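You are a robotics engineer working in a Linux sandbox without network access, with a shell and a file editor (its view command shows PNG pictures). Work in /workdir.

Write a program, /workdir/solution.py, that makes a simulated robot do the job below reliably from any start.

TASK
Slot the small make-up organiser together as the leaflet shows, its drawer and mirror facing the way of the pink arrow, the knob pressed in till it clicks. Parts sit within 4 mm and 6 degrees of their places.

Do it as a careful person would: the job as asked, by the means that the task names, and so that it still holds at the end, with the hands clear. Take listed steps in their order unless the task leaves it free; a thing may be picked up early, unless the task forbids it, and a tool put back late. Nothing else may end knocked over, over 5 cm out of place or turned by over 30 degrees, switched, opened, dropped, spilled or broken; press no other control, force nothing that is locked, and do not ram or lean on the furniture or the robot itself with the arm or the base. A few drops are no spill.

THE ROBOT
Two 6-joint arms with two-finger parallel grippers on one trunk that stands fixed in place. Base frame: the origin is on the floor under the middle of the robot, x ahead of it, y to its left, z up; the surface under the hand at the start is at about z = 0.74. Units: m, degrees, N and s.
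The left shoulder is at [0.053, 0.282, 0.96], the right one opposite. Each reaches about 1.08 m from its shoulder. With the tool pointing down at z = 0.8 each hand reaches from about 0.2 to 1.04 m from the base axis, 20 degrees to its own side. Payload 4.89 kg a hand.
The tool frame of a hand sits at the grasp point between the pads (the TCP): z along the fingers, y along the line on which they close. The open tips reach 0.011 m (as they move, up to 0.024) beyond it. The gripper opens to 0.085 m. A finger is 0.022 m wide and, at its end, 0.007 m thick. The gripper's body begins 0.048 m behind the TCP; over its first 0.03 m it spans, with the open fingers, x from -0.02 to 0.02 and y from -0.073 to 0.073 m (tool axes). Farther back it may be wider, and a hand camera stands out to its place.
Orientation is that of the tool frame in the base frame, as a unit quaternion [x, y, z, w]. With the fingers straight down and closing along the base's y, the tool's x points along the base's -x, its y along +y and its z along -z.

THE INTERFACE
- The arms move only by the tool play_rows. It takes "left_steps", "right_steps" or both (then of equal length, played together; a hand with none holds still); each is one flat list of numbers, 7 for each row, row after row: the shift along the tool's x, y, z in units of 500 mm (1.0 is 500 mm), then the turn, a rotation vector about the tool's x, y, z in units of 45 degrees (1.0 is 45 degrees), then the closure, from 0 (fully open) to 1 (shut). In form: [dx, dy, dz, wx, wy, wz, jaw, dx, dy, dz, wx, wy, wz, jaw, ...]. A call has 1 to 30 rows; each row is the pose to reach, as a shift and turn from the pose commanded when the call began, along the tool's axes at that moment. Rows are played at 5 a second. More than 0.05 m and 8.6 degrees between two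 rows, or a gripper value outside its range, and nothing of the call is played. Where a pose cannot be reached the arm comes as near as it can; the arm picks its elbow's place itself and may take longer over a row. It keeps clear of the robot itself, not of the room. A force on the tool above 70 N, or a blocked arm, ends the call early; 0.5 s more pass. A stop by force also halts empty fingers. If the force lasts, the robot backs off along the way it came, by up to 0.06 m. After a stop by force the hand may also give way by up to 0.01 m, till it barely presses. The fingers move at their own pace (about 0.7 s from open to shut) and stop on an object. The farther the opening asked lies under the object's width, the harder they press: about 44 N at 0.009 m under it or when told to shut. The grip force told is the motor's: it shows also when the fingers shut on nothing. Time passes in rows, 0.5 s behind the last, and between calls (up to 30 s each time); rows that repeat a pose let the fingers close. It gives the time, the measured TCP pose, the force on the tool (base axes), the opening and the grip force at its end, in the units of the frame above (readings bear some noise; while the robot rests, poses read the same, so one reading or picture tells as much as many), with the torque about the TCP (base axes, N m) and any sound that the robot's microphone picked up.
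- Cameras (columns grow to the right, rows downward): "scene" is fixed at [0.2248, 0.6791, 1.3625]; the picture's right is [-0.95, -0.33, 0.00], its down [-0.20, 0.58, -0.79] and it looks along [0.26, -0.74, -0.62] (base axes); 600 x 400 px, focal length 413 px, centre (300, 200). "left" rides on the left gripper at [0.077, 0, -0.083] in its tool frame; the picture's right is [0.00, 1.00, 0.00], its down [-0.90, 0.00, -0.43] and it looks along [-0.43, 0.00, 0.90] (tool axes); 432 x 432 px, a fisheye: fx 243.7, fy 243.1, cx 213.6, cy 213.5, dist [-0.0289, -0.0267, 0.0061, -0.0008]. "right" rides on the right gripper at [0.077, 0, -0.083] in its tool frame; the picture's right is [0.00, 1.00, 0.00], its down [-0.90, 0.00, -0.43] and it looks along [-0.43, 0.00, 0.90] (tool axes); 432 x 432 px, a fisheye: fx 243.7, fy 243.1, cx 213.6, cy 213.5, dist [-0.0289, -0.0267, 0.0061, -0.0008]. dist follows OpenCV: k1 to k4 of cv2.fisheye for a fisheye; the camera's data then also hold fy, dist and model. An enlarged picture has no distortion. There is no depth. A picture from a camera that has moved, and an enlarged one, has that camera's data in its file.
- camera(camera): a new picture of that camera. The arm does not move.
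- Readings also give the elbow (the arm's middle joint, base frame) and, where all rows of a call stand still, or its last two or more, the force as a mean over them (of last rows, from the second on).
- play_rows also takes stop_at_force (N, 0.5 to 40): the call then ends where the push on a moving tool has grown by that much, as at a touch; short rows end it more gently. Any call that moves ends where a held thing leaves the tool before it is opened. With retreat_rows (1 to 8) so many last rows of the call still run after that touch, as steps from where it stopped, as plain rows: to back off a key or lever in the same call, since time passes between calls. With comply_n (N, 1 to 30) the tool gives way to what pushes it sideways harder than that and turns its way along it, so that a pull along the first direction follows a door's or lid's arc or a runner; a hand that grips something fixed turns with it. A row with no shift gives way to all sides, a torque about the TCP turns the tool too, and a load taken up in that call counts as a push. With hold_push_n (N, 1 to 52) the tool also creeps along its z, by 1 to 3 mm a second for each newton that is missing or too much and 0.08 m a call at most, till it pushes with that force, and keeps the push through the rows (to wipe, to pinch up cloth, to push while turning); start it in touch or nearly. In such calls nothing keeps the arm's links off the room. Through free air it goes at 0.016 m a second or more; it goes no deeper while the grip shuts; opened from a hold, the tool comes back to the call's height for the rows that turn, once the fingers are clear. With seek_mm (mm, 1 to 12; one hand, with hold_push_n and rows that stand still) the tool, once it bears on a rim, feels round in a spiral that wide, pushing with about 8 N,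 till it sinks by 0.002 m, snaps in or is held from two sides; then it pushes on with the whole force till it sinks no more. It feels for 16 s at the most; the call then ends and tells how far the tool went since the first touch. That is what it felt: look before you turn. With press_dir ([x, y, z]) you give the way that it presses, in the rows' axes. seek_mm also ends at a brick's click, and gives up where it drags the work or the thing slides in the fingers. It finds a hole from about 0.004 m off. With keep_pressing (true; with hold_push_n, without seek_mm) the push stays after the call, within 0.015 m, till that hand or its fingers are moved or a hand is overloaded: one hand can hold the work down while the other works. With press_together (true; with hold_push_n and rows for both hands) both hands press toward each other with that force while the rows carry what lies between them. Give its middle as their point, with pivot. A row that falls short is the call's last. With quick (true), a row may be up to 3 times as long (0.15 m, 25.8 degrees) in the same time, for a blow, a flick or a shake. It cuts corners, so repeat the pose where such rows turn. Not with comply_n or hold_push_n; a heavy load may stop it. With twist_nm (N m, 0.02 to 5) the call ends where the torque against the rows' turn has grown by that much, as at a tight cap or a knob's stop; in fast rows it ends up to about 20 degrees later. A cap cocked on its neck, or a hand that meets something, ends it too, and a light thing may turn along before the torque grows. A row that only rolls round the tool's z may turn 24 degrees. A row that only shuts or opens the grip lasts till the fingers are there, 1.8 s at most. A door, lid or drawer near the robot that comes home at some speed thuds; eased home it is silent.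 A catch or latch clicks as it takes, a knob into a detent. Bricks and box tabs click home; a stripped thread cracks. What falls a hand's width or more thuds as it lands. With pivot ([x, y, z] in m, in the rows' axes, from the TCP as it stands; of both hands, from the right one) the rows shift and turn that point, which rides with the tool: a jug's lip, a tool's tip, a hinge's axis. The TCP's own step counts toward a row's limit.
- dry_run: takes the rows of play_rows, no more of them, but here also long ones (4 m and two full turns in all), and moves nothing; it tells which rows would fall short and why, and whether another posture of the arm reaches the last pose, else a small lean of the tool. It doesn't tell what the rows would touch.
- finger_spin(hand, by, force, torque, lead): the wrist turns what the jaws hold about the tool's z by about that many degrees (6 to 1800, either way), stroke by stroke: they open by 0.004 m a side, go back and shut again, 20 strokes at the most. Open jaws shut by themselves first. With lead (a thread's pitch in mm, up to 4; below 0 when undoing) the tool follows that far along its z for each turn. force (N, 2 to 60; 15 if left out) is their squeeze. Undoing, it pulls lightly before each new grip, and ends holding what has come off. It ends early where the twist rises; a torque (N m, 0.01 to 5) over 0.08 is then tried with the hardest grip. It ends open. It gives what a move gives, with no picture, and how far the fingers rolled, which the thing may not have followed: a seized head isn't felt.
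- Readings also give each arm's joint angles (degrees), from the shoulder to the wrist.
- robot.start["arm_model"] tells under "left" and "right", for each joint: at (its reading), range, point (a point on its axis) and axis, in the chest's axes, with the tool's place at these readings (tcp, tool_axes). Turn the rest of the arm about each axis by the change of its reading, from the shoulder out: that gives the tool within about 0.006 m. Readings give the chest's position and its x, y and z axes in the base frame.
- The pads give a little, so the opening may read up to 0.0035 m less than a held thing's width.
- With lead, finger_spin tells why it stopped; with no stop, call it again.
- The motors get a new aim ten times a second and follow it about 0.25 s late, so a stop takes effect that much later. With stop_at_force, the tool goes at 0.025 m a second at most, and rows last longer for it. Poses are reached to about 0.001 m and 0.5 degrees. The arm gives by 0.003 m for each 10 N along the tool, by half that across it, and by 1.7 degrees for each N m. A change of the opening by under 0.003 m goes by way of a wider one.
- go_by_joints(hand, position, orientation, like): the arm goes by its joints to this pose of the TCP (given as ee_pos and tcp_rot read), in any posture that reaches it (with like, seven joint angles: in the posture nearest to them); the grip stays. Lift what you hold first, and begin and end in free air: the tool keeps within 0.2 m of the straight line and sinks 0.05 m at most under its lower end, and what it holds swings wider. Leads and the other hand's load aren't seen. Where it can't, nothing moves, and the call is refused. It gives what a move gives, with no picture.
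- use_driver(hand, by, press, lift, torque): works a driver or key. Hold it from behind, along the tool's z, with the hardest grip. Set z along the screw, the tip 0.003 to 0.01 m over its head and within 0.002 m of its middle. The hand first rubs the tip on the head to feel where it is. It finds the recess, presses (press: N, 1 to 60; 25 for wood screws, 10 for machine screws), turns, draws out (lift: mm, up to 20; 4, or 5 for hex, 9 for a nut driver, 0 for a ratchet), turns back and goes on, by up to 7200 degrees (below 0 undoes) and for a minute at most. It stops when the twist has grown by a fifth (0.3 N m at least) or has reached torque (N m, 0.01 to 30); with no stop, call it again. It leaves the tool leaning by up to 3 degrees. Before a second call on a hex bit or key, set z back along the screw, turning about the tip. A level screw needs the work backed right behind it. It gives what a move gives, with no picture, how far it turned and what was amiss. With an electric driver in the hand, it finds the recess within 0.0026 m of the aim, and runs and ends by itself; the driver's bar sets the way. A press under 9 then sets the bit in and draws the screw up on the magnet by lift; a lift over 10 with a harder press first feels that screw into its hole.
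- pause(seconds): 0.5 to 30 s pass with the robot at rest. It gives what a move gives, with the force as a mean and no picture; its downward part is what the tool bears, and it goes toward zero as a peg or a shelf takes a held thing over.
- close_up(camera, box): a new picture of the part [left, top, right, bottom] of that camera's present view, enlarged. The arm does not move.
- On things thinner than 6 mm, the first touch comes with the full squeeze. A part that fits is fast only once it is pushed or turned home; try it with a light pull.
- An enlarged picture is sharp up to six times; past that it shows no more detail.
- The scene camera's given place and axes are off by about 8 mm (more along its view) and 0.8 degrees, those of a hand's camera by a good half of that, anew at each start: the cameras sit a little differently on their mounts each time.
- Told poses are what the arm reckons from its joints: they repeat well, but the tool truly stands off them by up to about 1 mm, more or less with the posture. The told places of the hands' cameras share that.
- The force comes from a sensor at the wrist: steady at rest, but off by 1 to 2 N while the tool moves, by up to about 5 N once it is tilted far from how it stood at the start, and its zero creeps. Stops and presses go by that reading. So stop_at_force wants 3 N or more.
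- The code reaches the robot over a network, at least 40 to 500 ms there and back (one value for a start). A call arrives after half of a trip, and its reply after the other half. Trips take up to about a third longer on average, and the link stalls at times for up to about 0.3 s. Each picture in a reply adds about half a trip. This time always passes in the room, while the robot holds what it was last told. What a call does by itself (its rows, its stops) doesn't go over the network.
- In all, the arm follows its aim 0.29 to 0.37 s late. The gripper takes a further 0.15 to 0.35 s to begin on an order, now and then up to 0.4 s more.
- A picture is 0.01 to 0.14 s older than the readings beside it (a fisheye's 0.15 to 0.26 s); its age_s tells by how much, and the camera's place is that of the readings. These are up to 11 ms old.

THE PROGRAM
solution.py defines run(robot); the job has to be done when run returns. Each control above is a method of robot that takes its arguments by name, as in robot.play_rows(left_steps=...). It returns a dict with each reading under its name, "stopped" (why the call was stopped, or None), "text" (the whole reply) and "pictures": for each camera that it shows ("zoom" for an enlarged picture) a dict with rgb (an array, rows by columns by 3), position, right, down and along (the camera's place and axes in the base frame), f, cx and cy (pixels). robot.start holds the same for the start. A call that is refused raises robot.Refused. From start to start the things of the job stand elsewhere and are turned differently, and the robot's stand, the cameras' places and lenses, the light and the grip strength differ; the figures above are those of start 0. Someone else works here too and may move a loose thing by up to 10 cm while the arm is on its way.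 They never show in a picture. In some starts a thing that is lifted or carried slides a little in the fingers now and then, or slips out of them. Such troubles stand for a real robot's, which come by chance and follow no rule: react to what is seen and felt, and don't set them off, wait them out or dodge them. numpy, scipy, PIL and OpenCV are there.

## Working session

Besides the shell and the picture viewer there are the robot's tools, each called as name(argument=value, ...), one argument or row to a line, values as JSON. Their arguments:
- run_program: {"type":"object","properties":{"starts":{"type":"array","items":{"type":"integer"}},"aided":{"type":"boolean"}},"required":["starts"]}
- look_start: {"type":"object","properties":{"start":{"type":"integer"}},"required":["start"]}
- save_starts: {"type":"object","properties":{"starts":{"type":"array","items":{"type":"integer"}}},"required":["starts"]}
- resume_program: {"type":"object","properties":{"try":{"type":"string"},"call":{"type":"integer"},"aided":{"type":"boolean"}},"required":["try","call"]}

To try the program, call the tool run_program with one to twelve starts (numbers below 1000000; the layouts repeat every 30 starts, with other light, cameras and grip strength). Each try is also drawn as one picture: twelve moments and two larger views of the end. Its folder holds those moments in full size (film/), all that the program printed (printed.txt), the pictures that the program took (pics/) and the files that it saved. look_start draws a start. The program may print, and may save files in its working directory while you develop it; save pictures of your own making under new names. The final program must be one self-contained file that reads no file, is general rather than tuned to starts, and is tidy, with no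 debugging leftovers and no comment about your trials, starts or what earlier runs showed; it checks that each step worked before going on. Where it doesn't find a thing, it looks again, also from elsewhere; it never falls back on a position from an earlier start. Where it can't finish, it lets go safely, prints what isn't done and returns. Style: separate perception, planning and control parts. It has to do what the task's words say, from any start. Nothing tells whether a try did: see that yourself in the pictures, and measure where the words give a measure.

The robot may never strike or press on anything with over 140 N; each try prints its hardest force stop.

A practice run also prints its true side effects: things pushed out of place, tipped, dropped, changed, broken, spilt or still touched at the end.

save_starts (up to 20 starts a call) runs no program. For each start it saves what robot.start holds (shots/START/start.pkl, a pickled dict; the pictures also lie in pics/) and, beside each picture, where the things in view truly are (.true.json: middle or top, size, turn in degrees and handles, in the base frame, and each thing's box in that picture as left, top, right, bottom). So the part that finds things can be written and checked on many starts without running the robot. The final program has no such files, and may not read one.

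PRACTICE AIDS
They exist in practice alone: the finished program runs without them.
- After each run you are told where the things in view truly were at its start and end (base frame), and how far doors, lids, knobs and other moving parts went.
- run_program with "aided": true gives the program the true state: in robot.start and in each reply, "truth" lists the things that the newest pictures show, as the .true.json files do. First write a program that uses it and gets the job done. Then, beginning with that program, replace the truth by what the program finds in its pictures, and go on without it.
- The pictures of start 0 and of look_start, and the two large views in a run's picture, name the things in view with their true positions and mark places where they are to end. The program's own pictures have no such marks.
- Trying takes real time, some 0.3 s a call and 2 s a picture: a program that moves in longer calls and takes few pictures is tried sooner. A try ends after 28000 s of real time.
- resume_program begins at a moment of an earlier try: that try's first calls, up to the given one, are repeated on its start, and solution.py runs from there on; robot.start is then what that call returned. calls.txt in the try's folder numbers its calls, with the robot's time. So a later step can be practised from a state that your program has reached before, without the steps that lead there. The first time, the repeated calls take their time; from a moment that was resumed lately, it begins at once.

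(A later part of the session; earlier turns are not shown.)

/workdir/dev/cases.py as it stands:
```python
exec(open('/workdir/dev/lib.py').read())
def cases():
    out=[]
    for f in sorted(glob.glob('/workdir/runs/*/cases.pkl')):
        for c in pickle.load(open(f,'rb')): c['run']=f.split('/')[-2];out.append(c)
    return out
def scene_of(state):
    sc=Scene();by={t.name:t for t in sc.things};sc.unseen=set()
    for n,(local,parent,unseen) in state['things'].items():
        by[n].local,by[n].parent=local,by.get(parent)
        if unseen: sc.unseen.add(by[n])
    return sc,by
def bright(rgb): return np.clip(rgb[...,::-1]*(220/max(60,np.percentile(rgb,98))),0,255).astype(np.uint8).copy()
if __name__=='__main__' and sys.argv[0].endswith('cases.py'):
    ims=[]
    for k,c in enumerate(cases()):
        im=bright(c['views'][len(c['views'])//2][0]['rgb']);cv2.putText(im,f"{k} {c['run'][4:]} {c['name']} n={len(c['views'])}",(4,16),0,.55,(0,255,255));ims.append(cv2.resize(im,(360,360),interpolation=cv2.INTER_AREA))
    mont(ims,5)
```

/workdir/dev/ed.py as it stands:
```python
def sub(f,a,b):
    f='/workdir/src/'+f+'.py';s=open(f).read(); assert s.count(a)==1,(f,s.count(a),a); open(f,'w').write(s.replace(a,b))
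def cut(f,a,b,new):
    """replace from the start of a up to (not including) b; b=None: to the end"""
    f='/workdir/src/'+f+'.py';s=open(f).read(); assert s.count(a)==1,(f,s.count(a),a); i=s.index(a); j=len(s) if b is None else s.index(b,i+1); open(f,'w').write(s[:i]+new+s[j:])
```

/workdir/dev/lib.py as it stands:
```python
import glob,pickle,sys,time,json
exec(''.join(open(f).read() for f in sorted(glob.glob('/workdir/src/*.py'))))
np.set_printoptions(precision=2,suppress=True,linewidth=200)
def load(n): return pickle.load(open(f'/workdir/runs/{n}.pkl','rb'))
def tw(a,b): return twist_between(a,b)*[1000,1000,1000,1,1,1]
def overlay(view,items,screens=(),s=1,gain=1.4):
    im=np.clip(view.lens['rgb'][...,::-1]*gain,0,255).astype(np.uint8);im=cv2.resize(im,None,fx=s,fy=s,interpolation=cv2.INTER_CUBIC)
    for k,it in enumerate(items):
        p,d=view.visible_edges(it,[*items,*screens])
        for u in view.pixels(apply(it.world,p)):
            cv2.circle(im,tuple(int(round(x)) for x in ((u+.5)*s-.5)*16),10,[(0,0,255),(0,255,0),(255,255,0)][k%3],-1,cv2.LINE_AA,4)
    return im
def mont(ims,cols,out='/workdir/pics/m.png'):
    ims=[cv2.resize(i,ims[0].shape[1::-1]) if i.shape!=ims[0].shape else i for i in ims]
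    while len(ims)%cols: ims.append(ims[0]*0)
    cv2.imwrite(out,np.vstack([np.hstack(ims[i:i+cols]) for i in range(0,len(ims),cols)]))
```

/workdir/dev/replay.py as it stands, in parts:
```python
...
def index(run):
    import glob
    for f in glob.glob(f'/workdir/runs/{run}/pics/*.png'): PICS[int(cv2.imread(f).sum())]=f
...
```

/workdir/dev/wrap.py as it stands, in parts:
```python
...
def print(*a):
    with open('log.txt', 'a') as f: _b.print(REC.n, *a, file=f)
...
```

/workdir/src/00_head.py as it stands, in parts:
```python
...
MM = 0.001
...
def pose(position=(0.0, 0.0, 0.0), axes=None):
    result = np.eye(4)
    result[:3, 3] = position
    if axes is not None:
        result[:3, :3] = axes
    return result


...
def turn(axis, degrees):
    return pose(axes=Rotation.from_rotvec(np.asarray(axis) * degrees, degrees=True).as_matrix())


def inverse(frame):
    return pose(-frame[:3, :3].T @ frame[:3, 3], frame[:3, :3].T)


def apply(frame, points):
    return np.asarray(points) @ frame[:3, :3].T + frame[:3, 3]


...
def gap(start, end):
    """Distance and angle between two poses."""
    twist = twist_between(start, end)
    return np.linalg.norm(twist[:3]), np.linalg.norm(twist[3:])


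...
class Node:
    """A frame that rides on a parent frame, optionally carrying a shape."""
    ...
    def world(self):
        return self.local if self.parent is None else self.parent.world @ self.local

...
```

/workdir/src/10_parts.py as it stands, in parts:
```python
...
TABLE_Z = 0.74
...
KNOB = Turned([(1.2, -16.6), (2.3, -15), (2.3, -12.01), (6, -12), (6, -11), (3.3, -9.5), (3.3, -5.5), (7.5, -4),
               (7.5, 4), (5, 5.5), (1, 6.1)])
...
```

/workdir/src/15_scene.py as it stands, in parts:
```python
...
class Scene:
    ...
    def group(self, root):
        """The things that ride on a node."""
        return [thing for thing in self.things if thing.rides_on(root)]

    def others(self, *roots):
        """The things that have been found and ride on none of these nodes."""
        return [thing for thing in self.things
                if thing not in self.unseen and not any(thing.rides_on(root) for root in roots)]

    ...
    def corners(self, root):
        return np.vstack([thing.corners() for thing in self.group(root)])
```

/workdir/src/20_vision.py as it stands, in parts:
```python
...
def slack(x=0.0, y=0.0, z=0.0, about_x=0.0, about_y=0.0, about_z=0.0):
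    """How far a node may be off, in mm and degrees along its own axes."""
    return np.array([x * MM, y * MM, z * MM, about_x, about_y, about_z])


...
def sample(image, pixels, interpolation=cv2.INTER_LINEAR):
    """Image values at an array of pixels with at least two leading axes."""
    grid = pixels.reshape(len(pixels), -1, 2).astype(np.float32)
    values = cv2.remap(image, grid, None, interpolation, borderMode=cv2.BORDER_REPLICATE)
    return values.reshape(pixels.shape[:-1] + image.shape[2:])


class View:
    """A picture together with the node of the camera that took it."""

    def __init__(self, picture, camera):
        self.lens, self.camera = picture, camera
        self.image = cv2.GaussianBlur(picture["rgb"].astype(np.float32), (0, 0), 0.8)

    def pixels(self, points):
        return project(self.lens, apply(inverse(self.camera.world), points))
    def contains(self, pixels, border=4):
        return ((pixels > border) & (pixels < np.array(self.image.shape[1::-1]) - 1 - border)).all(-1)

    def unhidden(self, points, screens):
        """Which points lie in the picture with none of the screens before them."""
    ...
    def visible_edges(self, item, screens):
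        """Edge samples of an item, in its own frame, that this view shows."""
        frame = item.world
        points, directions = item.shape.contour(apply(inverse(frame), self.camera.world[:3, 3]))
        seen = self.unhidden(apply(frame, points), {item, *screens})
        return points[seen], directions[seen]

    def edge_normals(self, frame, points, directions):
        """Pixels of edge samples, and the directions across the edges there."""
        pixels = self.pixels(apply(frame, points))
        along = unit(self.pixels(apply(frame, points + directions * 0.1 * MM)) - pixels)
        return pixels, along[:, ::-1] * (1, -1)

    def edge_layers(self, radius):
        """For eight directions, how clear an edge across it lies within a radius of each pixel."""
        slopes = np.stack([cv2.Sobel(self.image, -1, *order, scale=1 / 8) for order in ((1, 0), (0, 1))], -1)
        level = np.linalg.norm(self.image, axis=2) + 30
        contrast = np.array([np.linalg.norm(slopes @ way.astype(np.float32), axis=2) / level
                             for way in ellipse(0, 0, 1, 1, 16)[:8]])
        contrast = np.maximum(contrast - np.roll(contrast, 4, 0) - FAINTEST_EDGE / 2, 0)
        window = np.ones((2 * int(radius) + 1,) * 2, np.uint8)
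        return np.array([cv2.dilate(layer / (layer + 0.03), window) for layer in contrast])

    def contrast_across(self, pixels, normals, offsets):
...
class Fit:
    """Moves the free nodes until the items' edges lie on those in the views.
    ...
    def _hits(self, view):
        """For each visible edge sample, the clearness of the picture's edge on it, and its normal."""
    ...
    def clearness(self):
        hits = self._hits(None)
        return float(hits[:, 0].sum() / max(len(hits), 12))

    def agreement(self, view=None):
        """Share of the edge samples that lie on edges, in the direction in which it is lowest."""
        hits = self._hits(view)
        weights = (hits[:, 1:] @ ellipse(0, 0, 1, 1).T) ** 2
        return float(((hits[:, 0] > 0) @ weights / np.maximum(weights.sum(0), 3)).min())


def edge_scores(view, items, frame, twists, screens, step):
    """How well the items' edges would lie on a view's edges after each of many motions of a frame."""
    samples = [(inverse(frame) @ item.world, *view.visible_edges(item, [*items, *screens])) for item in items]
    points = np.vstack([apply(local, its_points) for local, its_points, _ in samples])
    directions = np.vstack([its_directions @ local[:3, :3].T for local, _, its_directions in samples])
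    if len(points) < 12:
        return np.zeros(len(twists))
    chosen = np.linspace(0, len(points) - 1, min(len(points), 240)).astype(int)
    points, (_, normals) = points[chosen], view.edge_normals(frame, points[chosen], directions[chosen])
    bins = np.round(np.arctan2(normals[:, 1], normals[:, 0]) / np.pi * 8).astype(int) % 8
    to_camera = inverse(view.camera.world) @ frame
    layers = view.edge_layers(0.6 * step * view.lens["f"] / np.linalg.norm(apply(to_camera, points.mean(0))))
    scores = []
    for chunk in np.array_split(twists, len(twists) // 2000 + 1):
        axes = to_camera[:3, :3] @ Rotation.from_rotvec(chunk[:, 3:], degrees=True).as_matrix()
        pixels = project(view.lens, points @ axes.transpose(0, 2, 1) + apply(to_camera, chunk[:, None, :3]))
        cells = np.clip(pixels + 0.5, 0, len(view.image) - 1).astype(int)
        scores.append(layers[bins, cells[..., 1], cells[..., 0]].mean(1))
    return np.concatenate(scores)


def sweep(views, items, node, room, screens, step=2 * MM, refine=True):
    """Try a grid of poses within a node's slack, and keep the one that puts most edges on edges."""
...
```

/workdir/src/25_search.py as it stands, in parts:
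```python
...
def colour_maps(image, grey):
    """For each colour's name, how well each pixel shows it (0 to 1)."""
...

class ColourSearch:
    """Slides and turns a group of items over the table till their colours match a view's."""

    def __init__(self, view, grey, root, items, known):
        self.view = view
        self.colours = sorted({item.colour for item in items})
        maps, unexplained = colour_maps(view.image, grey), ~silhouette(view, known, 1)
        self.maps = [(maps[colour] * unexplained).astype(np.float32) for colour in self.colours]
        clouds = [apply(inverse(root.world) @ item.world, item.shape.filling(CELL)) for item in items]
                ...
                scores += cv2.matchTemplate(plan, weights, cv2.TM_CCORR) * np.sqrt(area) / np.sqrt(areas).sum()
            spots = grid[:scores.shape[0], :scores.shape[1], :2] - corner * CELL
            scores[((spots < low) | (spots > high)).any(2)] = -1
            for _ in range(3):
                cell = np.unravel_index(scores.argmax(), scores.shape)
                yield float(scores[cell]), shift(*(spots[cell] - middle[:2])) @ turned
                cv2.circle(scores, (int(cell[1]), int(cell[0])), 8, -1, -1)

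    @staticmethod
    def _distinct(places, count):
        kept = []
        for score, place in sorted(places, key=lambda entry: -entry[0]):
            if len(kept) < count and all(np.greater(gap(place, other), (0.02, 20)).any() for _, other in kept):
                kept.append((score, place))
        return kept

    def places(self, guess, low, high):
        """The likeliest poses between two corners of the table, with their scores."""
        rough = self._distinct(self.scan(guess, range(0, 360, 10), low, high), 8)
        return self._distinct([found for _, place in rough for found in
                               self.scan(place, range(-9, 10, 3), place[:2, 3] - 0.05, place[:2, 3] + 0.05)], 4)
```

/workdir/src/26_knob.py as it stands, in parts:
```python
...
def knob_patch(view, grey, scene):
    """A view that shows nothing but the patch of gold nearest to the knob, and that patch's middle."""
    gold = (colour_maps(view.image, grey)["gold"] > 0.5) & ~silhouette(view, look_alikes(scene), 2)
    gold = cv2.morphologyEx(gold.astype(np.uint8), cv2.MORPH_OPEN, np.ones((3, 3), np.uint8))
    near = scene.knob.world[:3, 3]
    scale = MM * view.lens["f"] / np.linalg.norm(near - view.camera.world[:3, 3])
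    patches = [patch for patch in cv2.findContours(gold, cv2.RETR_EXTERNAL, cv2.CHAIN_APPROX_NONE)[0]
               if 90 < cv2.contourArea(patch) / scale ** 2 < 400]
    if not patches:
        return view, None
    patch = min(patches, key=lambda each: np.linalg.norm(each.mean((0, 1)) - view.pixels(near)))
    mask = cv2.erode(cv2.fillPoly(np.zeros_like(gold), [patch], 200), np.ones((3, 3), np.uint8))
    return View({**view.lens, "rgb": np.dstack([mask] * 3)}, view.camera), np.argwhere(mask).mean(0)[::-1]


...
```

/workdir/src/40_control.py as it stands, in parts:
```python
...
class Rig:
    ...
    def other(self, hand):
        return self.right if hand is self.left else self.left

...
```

```bash
cd /workdir && python3 - <<'EOF'
exec(open('dev/ed.py').read())
sub('20_vision','''    def edge_layers(self, radius):
        """For eight directions, how clear an edge across it lies within a radius of each pixel."""''','''    def edge_layers(self, radius, known=()):
        """For eight directions, how clear an edge across it lies near each pixel, save those of known things."""''')
sub('20_vision','''        window = np.ones((2 * int(radius) + 1,) * 2, np.uint8)
        return np.array([cv2.dilate(layer / (layer + 0.03), window) for layer in contrast])
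''','''        for thing in known:
            pixels, normals = self.edge_normals(thing.world, *self.visible_edges(thing, known))
            for pixel, sector in zip(pixels.round().astype(int).tolist(), sectors(normals)):
                for near in (-1, 0, 1):
                    cv2.circle(contrast[(sector + near) % 8], pixel, 4, 0, -1)
        window = np.ones((2 * int(radius) + 1,) * 2, np.uint8)
        return np.array([cv2.dilate(layer / (layer + 0.03), window) for layer in contrast])

    def scale(self, point):
        """Pixels per metre at a point."""
        return self.lens["f"] / np.linalg.norm(point - self.camera.world[:3, 3])
''')
sub('20_vision','''class View:''','''def sectors(normals):
    """To which of eight directions each normal is nearest."""
    return np.round(np.arctan2(normals[..., 1], normals[..., 0]) / np.pi * 8).astype(int) % 8


class View:''')
sub('20_vision','''    bins = np.round(np.arctan2(normals[:, 1], normals[:, 0]) / np.pi * 8).astype(int) % 8
''','')
sub('20_vision','layers[bins, cells','layers[sectors(normals), cells')
sub('20_vision','0.6 * step * view.lens["f"] / np.linalg.norm(apply(to_camera, points.mean(0))))','0.6 * step * view.scale(apply(frame, points.mean(0))))')
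sub('26_knob','MM * view.lens["f"] / np.linalg.norm(near - view.camera.world[:3, 3])','MM * view.scale(near)')
EOF
cat > src/27_fallen.py <<'EOF'


# =============================================================================
# Perception: finding a part that has fallen, however it lies
# =============================================================================

def all_attitudes(count):
    """Rotation matrices spread evenly over all that there are."""
    steps = np.arange(count) + 0.5
    first = np.sqrt(steps / count) * np.exp(2j * np.pi * steps / np.sqrt(2))
    second = np.sqrt(1 - steps / count) * np.exp(2j * np.pi * steps / 1.533751168755204)
    return Rotation.from_quat(np.c_[first.real, first.imag, second.real, second.imag]).as_matrix()


def all_directions(count):
    """Directions spread evenly over the upper half of a sphere."""
    heights, angles = (np.arange(count) + 0.5) / count, np.arange(count) * np.pi * (3 - np.sqrt(5))
    return np.c_[np.sqrt(1 - heights ** 2)[:, None] * np.c_[np.cos(angles), np.sin(angles)], heights]


def edge_volume(views, known, grid, size, ways):
    """For each direction, how clearly (0 to 3) the views show an unknown edge along it at each point."""
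    volume = np.zeros((len(ways), len(grid)), np.float32)
    for view in views:
        pixels = view.pixels(grid)
        inside = view.contains(pixels)
        columns, rows = pixels[inside].round().astype(int).T
        layers = view.edge_layers(0.6 * size * view.scale(grid.mean(0)), known)
        slopes = np.dstack([view.pixels(grid[inside] + axis * MM) - pixels[inside] for axis in (X, Y, Z)])
        for layer, way in zip(volume, ways):
            layer[inside] += layers[sectors((slopes @ way)[:, ::-1] * (1, -1)), rows, columns]
    return np.digitize(volume / len(views), (0.2, 0.33, 0.46)).astype(np.uint8)


def likely_poses(views, part, items, known, spot):
    """Poses about a spot, in any attitude, that put many of a part's edges on unknown edges; best first."""
    edges = np.vstack([item.shape.edges[:, :2] + [(inverse(part.world) @ item.world)[:3, 3], (0, 0, 0)]
                       for item in items])
    points, directions = edges[np.linspace(0, len(edges) - 1, 84).astype(int)].transpose(1, 0, 2)
    size, ways = 3 * MM + np.ptp(points, axis=0).max() / 50, all_directions(48)
    counts = (np.array([0.18, 0.42, 0.42]) / size).astype(int)
    grid = np.indices(counts).reshape(3, -1).T[:, ::-1] * size + (spot[0] - 0.21, spot[1] - 0.21, TABLE_Z)
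    volume, finds = edge_volume(views, known, grid, size, ways), []
    for axes in all_attitudes(16000):
        cells = np.round(points @ axes.T / size).astype(int)
        offsets = (cells - cells.min(0)) @ (1, counts[2], counts[1] * counts[2])
        votes = np.zeros(max(0, len(grid) - offsets.max()), np.uint8)
        for way, offset in zip(np.abs(directions @ axes.T @ ways.T).argmax(1), offsets):
            votes += volume[way, offset:offset + len(votes)]
        if len(votes):
            finds.append((int(votes.max()), pose(grid[votes.argmax()] - cells.min(0) * size, axes)))
    return distinct(finds, 30)
EOF
python3 - <<'EOF'
exec(open('/workdir/dev/ed.py').read())
cut('25_search','    @staticmethod\n    def _distinct','    def places','')
sub('25_search','rough = self._distinct(','rough = distinct(')
sub('25_search','''        return self._distinct([found for _, place in rough for found in
                               self.scan''','''        return distinct([found for _, place in rough for found in
                         self.scan''')
sub('25_search','''class ColourSearch:''','''def distinct(finds, count):
    """The best few of some (score, pose) pairs that differ from each other."""
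    kept = []
    for score, found in sorted(finds, key=lambda entry: -entry[0]):
        if len(kept) < count and all(np.greater(gap(found, other), (0.02, 20)).any() for _, other in kept):
            kept.append((score, found))
    return kept


class ColourSearch:''')
EOF
cat > dev/f1.py <<'EOF'
exec(open('/workdir/dev/cases.py').read())
import os
C=cases();sel=[int(a) for a in sys.argv[1:]]
def setup(k):
    c=C[k];sc,by=scene_of(c['state'])
    for j in range(k):
        if C[j]['run']==c['run'] and os.path.exists(f'/tmp/f_{j}.pkl'):
            p=by[C[j]['name']];p.local=pickle.load(open(f'/tmp/f_{j}.pkl','rb'))[0][-1];sc.unseen-=set(sc.group(p))
    return c,sc,by[c['name']],[View(l,Node(w)) for l,w in c['views']]
if sys.argv[0].endswith('f1.py'):
  for k in sel:
    c,sc,part,views=setup(k);t=time.time()
    items=[i for i in sc.group(part) if isinstance(i.shape,Shape)];known=sc.others()
    P=likely_poses(views,part,items,known,c['spot']);t1=time.time()-t;res=[]
    for r,(v,part.local) in enumerate(P):
        f=Fit(views,items,{part:slack(5,5,5,6,6,6)},known,(6,4,2.5,1.5))
        res.append((f.clearness(),f.agreement(),f._hits(None)[:,0].sum(),r,v,part.local))
    res.sort(key=lambda x:-x[0]);pickle.dump(res,open(f'/tmp/f_{k}.pkl','wb'));pickle.dump(P,open(f'/tmp/p_{k}.pkl','wb'))
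    print(k,c['name'],'%.0fs %.0fs'%(t1,time.time()-t),[np.round(x[:5],2).tolist() for x in res[:3]],flush=True)
    part.local=res[0][-1];cv2.imwrite(f'/tmp/f_{k}.png',overlay(views[len(views)//2],items,known,gain=220/np.percentile(views[0].lens['rgb'],98)))
EOF
export OMP_NUM_THREADS=1 OPENBLAS_NUM_THREADS=1; (python3 dev/f1.py 0 1 2 3 4 5 6 > /tmp/a.txt 2>&1 &) ; python3 dev/f1.py 7 8 9 10 11 12 13 14; cat /tmp/a.txt; python3 -c "
exec(open('/workdir/dev/lib.py').read())
mont([cv2.resize(cv2.imread(f'/tmp/f_{k}.png'),(360,360),interpolation=cv2.INTER_AREA) for k in range(15)],5)"
```

```text
7 second tall wall 6s 11s [[0.36, 0.47, 744.41, 0.0, 230.0], [0.24, 0.36, 294.31, 23.0, 183.0], [0.23, 0.35, 311.46, 19.0, 184.0]]
8 drawer 6s 13s [[0.42, 0.51, 662.56, 0.0, 221.0], [0.39, 0.51, 640.14, 2.0, 212.0], [0.38, 0.44, 598.57, 3.0, 210.0]]
9 first divider 11s 13s [[0.39, 0.54, 236.2, 5.0, 241.0], [0.38, 0.52, 215.07, 7.0, 240.0], [0.38, 0.5, 246.75, 16.0, 239.0]]
10 first low side 7s 11s [[0.66, 0.8, 898.53, 0.0, 232.0], [0.35, 0.44, 406.32, 9.0, 221.0], [0.32, 0.4, 444.65, 12.0, 219.0]]
11 back 3s 9s [[0.75, 0.87, 1373.29, 0.0, 245.0], [0.37, 0.47, 672.92, 1.0, 244.0], [0.29, 0.39, 541.77, 2.0, 232.0]]
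12 second low side 7s 11s [[0.69, 0.71, 948.38, 0.0, 252.0], [0.64, 0.67, 900.46, 24.0, 248.0], [0.33, 0.47, 440.29, 20.0, 248.0]]
13 mirror 11s 13s [[0.36, 0.54, 226.18, 1.0, 216.0], [0.36, 0.54, 245.19, 17.0, 212.0], [0.34, 0.51, 189.23, 3.0, 215.0]]
14 cover 7s 9s [[0.59, 0.67, 501.1, 2.0, 251.0], [0.58, 0.68, 499.31, 0.0, 252.0], [0.58, 0.64, 492.23, 1.0, 252.0]]
0 second pocket front 14s 17s [[0.53, 0.57, 314.44, 6.0, 228.0], [0.38, 0.48, 250.87, 20.0, 225.0], [0.37, 0.46, 219.18, 4.0, 229.0]]
1 back 3s 8s [[0.65, 0.73, 1209.07, 13.0, 240.0], [0.61, 0.7, 1113.98, 1.0, 249.0], [0.46, 0.54, 851.13, 0.0, 251.0]]
2 cover 7s 10s [[0.71, 0.82, 689.59, 8.0, 226.0], [0.71, 0.81, 688.76, 0.0, 249.0], [0.71, 0.81, 687.86, 1.0, 247.0]]
3 mirror 11s 14s [[0.76, 0.8, 490.62, 4.0, 216.0], [0.63, 0.66, 382.97, 21.0, 211.0], [0.55, 0.61, 492.77, 0.0, 228.0]]
4 first tall wall 6s 11s [[0.36, 0.42, 649.18, 0.0, 224.0], [0.29, 0.41, 391.33, 10.0, 202.0], [0.27, 0.4, 371.52, 8.0, 203.0]]
5 first low side 7s 11s [[0.75, 0.82, 1082.3, 0.0, 248.0], [0.74, 0.82, 1093.25, 1.0, 243.0], [0.37, 0.39, 523.95, 5.0, 225.0]]
6 cover 7s 10s [[0.66, 0.84, 652.78, 3.0, 227.0], [0.66, 0.84, 654.05, 2.0, 232.0], [0.66, 0.84, 652.84, 0.0, 244.0]]
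```

View /workdir/pics/m.png

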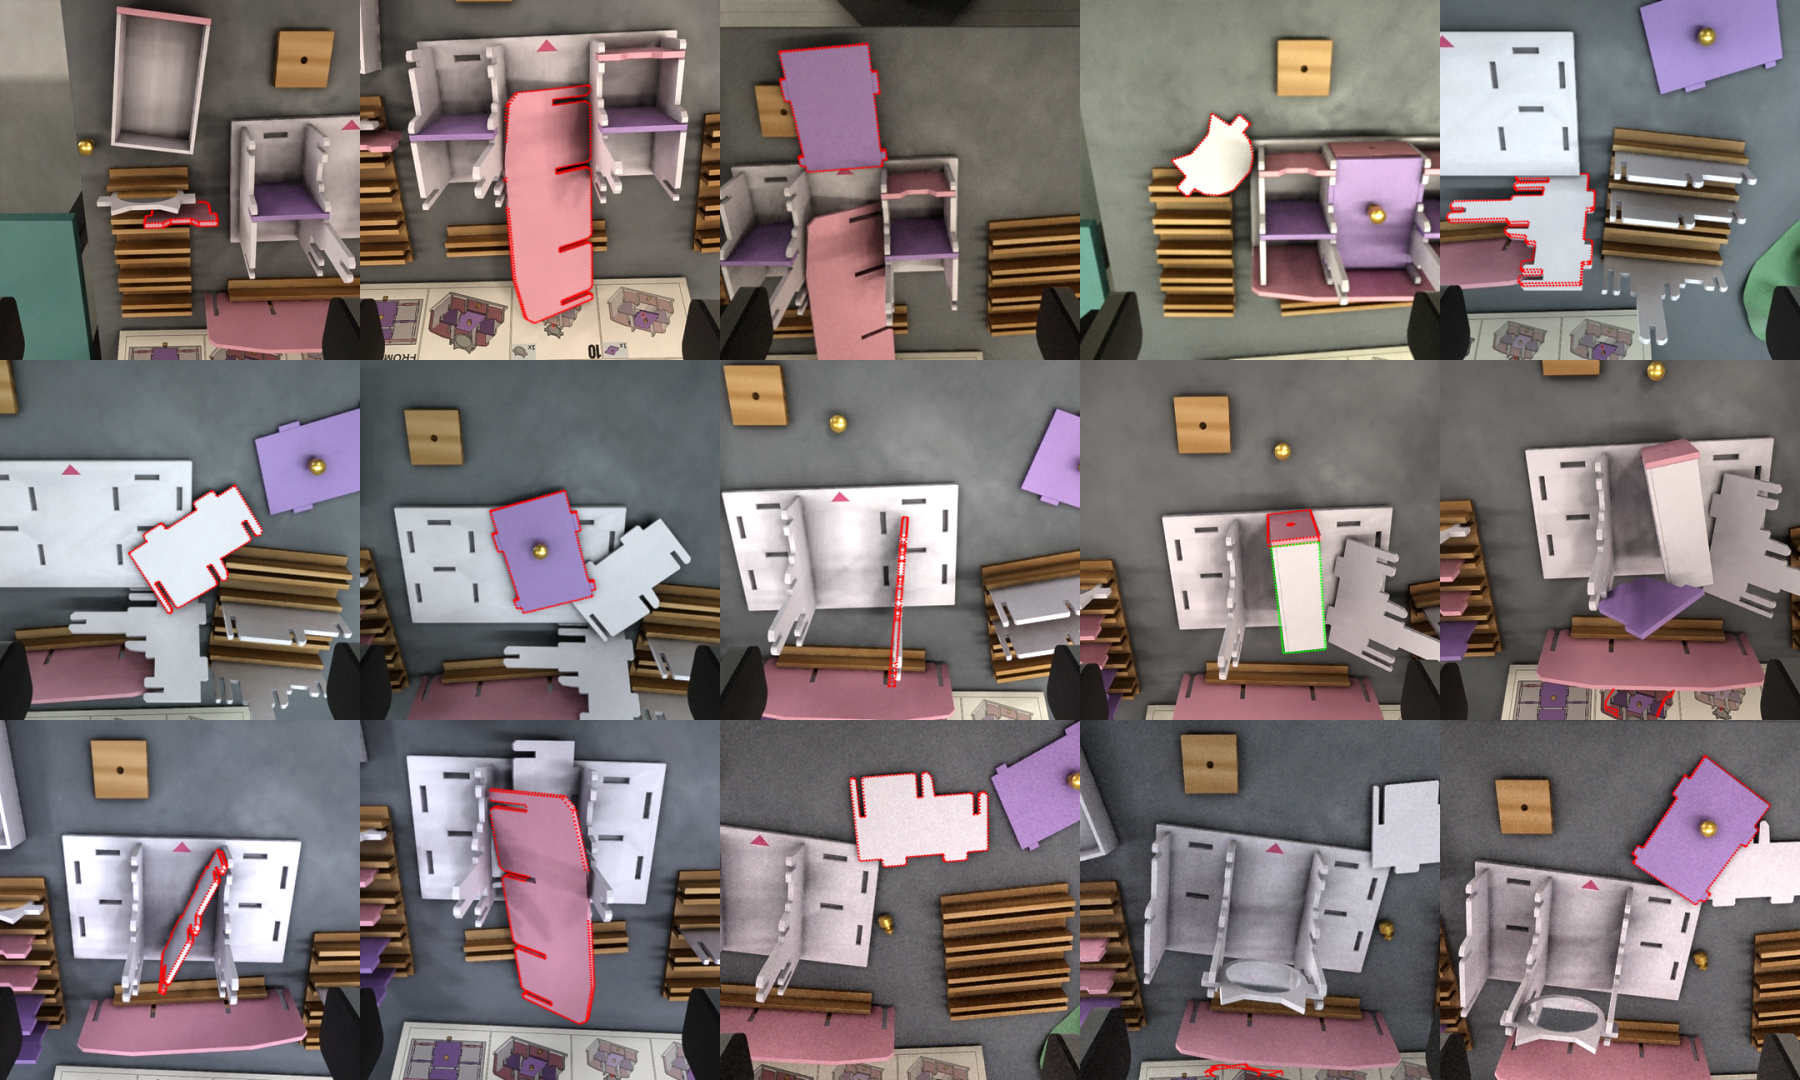

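```bash
cd /workdir && python3 - <<'EOF'
exec(open('dev/ed.py').read())
sub('27_fallen','''        slopes = np.dstack''','''        layers -= cv2.blur(np.median(layers, axis=0), (25, 25))
        slopes = np.dstack''')
sub('27_fallen','(0.2, 0.33, 0.46)','(0.15, 0.3, 0.45)')
open('src/27_fallen.py','a').write('''

def colour_match(views, maps, items, known):
    """The least share of any item's visible surface that shows its colour."""
    shares = []
    for item in items:
        points = item.points(8 * MM)[::3]
        values = np.concatenate([sample(layers[item.colour], view.pixels(points)[None])[0]
                                 [view.unhidden(points, [*items, *known])] for view, layers in zip(views, maps)])
        shares.append((values.sum() + 5) / (len(values) + 10))
    return min(shares)


def fit_fallen(views, grey, scene, part, spot):
    """Put a part where some views of a spot show it, and tell how well it fits."""
    items, known = scene.group(part), scene.others(part)
    maps = [colour_maps(view.image, grey) for view in views]
    middle = pose((part.shape.low + part.shape.high) / 2)
    flips = [middle @ turn(axis, 180) @ inverse(middle) for axis in (0 * X, X, Y, Z)]

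    def settle(start, thorough):
        part.local, reaches = start, (6, 4, 2.5)
        if thorough:
            sweep(views, items, part, slack(6, 6, 6), known)
            reaches = (3, 2, 1.5, 1.5)
        fit = Fit(views, items, {part: slack(5, 5, 5, 6, 6, 6)}, known, reaches)
        return fit.evidence(0.35 - 0.2 * colour_match(views, maps, items, known)), part.local, fit.agreement()

    starts = likely_poses(views, part, [item for item in items if item.shape is not KNOB], known, spot)
    rough = distinct([settle(start, False)[:2] for _, start in starts], 3)
    trials = [settle(found @ flip, True) for _, found in rough for flip in flips]
    print("fallen", [(round(t[0]), round(t[2], 2)) for t in trials])  #D
    return settle(max(trials, key=lambda trial: trial[0])[1], True)[2]
''')
sub('20_vision','''    def agreement(self, view=None):''','''    def evidence(self, doubt):
        """The summed clearness of all edge samples, less a toll on each."""
        return float((self._hits(None)[:, 0] - doubt).sum())

    def agreement(self, view=None):''')
s=open('dev/f1.py').read()
i=s.index('    items=[i for');j=s.index('cv2.imwrite')
s=s[:i]+'''    items,known=sc.group(part),sc.others()
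    a=fit_fallen(views,c['state']['hands'][c['side']][3],sc,part,c['spot']);pickle.dump([(part.local,)],open(f'/tmp/f_{k}.pkl','wb'))
    print(k,c['name'],'%.0fs'%(time.time()-t),round(a,2),(sc.corners(part).mean(0)*1000).round(),part.local[:3,2],flush=True)
    '''+s[j:]
open('dev/f1.py','w').write(s)
EOF
cat > dev/f1.sh <<'EOF'
cd /workdir; export OMP_NUM_THREADS=1 OPENBLAS_NUM_THREADS=1; python3 dev/f1.py 0 1 2 3 4 5 6 > /tmp/a.txt 2>&1 & python3 dev/f1.py 7 8 9 10 11 12 13 14 > /tmp/b.txt 2>&1; wait; cat /tmp/a.txt /tmp/b.txt; python3 -c "
exec(open('/workdir/dev/lib.py').read())
mont([cv2.resize(cv2.imread(f'/tmp/f_{k}.png'),(360,360),interpolation=cv2.INTER_AREA) for k in range(15)],5)"
EOF
bash dev/f1.sh
```

```text
fallen [(-1, 0.45), (10, 0.45), (7, 0.45), (0, 0.45), (7, 0.4), (-11, 0.42), (-11, 0.41), (7, 0.4), (-9, 0.43), (-1, 0.45), (-1, 0.45), (-10, 0.43)]
0 second pocket front 33s 0.48 [ 512. -262.  760.] [ 0.   -0.9  -0.44]
fallen [(1005, 0.81), (263, 0.38), (263, 0.38), (1006, 0.81), (1007, 0.81), (263, 0.38), (263, 0.38), (1006, 0.81), (235, 0.39), (12, 0.31), (8, 0.31), (225, 0.39)]
1 back 24s 0.81 [492. -64. 787.] [ 0.   -0.86  0.52]
fallen [(398, 0.82), (111, 0.52), (279, 0.61), (229, 0.71), (280, 0.61), (230, 0.71), (401, 0.82), (114, 0.52), (228, 0.71), (283, 0.61), (106, 0.5), (398, 0.81)]
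2 cover 31s 0.82 [270. -73. 757.] [-0.13 -0.01 -0.99]
fallen [(344, 0.8), (-8, 0.28), (75, 0.39), (302, 0.61), (306, 0.61), (74, 0.38), (-4, 0.3), (343, 0.8), (-19, 0.37), (-27, 0.38), (-37, 0.38), (-4, 0.41)]
3 mirror 27s 0.8 [ 410. -112.  761.] [-0.61 -0.75 -0.24]
fallen [(1062, 0.87), (41, 0.38), (-93, 0.3), (345, 0.52), (-132, 0.32), (-169, 0.29), (-113, 0.28), (-172, 0.24), (-115, 0.32), (-92, 0.34), (-116, 0.33), (-92, 0.33)]
4 first tall wall 25s 0.88 [522.  57. 797.] [ 0. -1. -0.]
fallen [(801, 0.82), (171, 0.4), (168, 0.39), (289, 0.47), (292, 0.48), (171, 0.39), (169, 0.4), (800, 0.82), (149, 0.3), (-43, 0.2), (-35, 0.24), (-38, 0.22)]
5 first low side 25s 0.82 [432. 123. 762.] [0.81 0.54 0.25]
fallen [(513, 0.83), (223, 0.72), (410, 0.84), (121, 0.55), (409, 0.84), (127, 0.56), (516, 0.84), (226, 0.72), (224, 0.72), (516, 0.84), (124, 0.56), (410, 0.84)]
6 cover 30s 0.84 [389.  28. 763.] [-0.1  -0.02  1.  ]
fallen [(773, 0.78), (29, 0.32), (-76, 0.29), (110, 0.41), (71, 0.47), (20, 0.24), (108, 0.59), (63, 0.56), (44, 0.46), (51, 0.32), (37, 0.47), (36, 0.42)]
7 second tall wall 26s 0.78 [453.  56. 824.] [0. 0. 1.]
fallen [(306, 0.52), (105, 0.48), (299, 0.51), (53, 0.45), (283, 0.5), (54, 0.47), (305, 0.55), (84, 0.51), (53, 0.44), (361, 0.54), (107, 0.49), (262, 0.48)]
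8 drawer 30s 0.52 [392.  12. 792.] [-0.13  0.99  0.  ]
fallen [(196, 0.63), (51, 0.39), (48, 0.39), (194, 0.63), (-8, 0.41), (-21, 0.26), (-21, 0.26), (-8, 0.41), (-22, 0.35), (-31, 0.38), (-31, 0.39), (-22, 0.35)]
9 first divider 28s 0.63 [480. -16. 845.] [-0.18  0.58  0.8 ]
fallen [(-103, 0.38), (-89, 0.39), (-97, 0.37), (-116, 0.36), (-104, 0.37), (-133, 0.32), (-118, 0.36), (-107, 0.36), (-36, 0.38), (-71, 0.29), (-63, 0.33), (-31, 0.38)]
10 first low side 25s 0.4 [533. -17. 836.] [-0.13  0.99  0.08]
fallen [(987, 0.88), (237, 0.41), (234, 0.41), (986, 0.88), (738, 0.71), (71, 0.31), (84, 0.31), (736, 0.71), (129, 0.37), (-100, 0.25), (-109, 0.25), (128, 0.38)]
11 back 23s 0.88 [478.  -9. 805.] [0.   0.79 0.62]
fallen [(799, 0.81), (135, 0.39), (140, 0.38), (393, 0.57), (222, 0.49), (33, 0.36), (90, 0.4), (642, 0.74), (150, 0.43), (-4, 0.35), (-19, 0.32), (18, 0.36)]
12 second low side 25s 0.81 [333.  47. 749.] [-0.99 -0.08 -0.12]
fallen [(285, 0.68), (30, 0.42), (49, 0.42), (232, 0.64), (38, 0.85), (27, 0.69), (27, 0.69), (36, 0.88), (41, 0.82), (28, 0.73), (24, 0.74), (40, 0.77)]
13 mirror 21s 0.68 [ 434. -126.  875.] [ 0. -0.  1.]
fallen [(317, 0.6), (156, 0.62), (287, 0.68), (89, 0.56), (284, 0.68), (87, 0.55), (335, 0.65), (159, 0.62), (158, 0.62), (357, 0.66), (85, 0.54), (296, 0.69)]
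14 cover 25s 0.65 [297.  -2. 756.] [-0.12  0.02  0.99]
```

```bash
cd /workdir && cat > dev/f2.py <<'EOF'
import sys;args=sys.argv[1:];sys.argv=sys.argv[:1]
exec(open('/workdir/dev/f1.py').read())
def make(clutter,th,colour,back,vis,sc,part,grey):
  def edge_volume(views, known, grid, size, ways):
    volume = np.zeros((len(ways), len(grid)), np.float32);cnt=np.zeros(len(grid),np.float32)
    for view in views:
        pixels = view.pixels(grid)
        inside = view.unhidden(grid,known) if vis else view.contains(pixels)
        if back:
            rear=sc.racks[2].corners()[:,0].max()
            inside&=(grid[:,0]-rear-.01)<(grid[:,2]-TABLE_Z)/np.tan(np.radians(56))
        columns, rows = pixels[inside].round().astype(int).T
        layers = view.edge_layers(0.6 * size * view.scale(grid.mean(0)), known)
        if clutter: layers -= clutter*cv2.blur(np.median(layers, axis=0), (25, 25))
        if colour and part.colour!='white': layers*=.4+.6*cv2.dilate(colour_maps(view.image,grey)[part.colour],np.ones((11,11),np.uint8))
        slopes = np.dstack([view.pixels(grid[inside] + axis * MM) - pixels[inside] for axis in (X, Y, Z)])
        for layer, way in zip(volume, ways):
            layer[inside] += layers[sectors((slopes @ way)[:, ::-1] * (1, -1)), rows, columns]
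        cnt+=inside
    return np.digitize(volume / (np.maximum(cnt,2)+vis*(len(views)-np.maximum(cnt,2)) if vis else len(views)), th).astype(np.uint8)
  return edge_volume
V={'a':(0,(.2,.33,.46),0,0,0),'b':(0,(.25,.42,.58),1,1,0),'c':(.5,(.2,.36,.52),1,1,0),'d':(.5,(.25,.42,.58),1,1,.3),'e':(0,(.3,.48,.64),1,1,.3),'f':(1,(.15,.3,.45),1,1,.3)}
if args[0]=='gt':
    for k in (0,10):
        c,sc,part,views=setup(k);g=c['state']['hands'][c['side']][3];edge_volume=make(*V['a'],sc,part,g)
        print(fit_fallen(views,g,sc,part,c['spot']));pickle.dump([(part.local,)],open(f'/tmp/f_{k}.pkl','wb'))
    pickle.dump([pickle.load(open(f'/tmp/f_{k}.pkl','rb'))[0][-1] for k in range(15)],open('/workdir/dev/fallen_gt.pkl','wb'));sys.exit()
GT=pickle.load(open('/workdir/dev/fallen_gt.pkl','rb'))
for v in args:
    out=[];t=time.time()
    for k in (0,1,3,7,8,9,10,11,13):
        c,sc,part,views=setup(k);edge_volume=make(*V[v],sc,part,c['state']['hands'][c['side']][3])
        P=likely_poses(views,part,[i for i in sc.group(part) if i.shape is not KNOB],sc.others(),c['spot'])
        pts=part.shape.corners;ok=[KDTree(apply(GT[k],pts)).query(apply(p,pts))[0].max()<.018 for _,p in P]
        out.append((k,ok.index(True),P[ok.index(True)][0]-P[ok.index(False)][0]) if True in ok else (k,None))
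    print(v,out,'%.0f'%((time.time()-t)/9),flush=True)
EOF
export OMP_NUM_THREADS=1 OPENBLAS_NUM_THREADS=1; python3 dev/f2.py gt | cut -c1-150; python3 dev/f2.py a c e > /tmp/a.txt & python3 dev/f2.py b d f; wait; cat /tmp/a.txt
```

```text
fallen [(252, 0.65), (76, 0.47), (81, 0.47), (253, 0.65), (99, 0.49), (90, 0.46), (93, 0.46), (100, 0.49), (68, 0.42), (86, 0.47), (84, 0.47), (67, 0.
0.8653814102752658
fallen [(523, 0.85), (20, 0.42), (24, 0.41), (94, 0.47), (-79, 0.36), (-31, 0.41), (-27, 0.41), (-76, 0.42), (-64, 0.4), (-55, 0.42), (-74, 0.41), (-8
0.8490410795192023
b [(0, 0, 11), (1, 0, 6), (3, 0, 22), (7, 0, 45), (8, 0, 19), (9, 0, 44), (10, 0, 9), (11, 0, 33), (13, None)] 8
d [(0, 0, 21), (1, 0, 24), (3, 0, 48), (7, 0, 32), (8, 0, 31), (9, 0, 42), (10, 0, 31), (11, 0, 37), (13, None)] 16
f [(0, 0, 18), (1, 0, 25), (3, 0, 48), (7, 20, -19), (8, 0, 27), (9, 0, 34), (10, 4, -12), (11, 0, 36), (13, 9, -9)] 15
a [(0, 4, -4), (1, 0, 6), (3, 0, 10), (7, 0, 21), (8, 0, 14), (9, None), (10, 0, 2), (11, None), (13, None)] 8
c [(0, 0, 10), (1, 0, 28), (3, 0, 33), (7, 0, 28), (8, 0, 30), (9, 0, 40), (10, 0, 25), (11, 0, 48), (13, None)] 9
e [(0, 0, 17), (1, 0, 2), (3, 0, 44), (7, 0, 52), (8, 0, 22), (9, 0, 41), (10, 0, 28), (11, 0, 43), (13, None)] 15
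```

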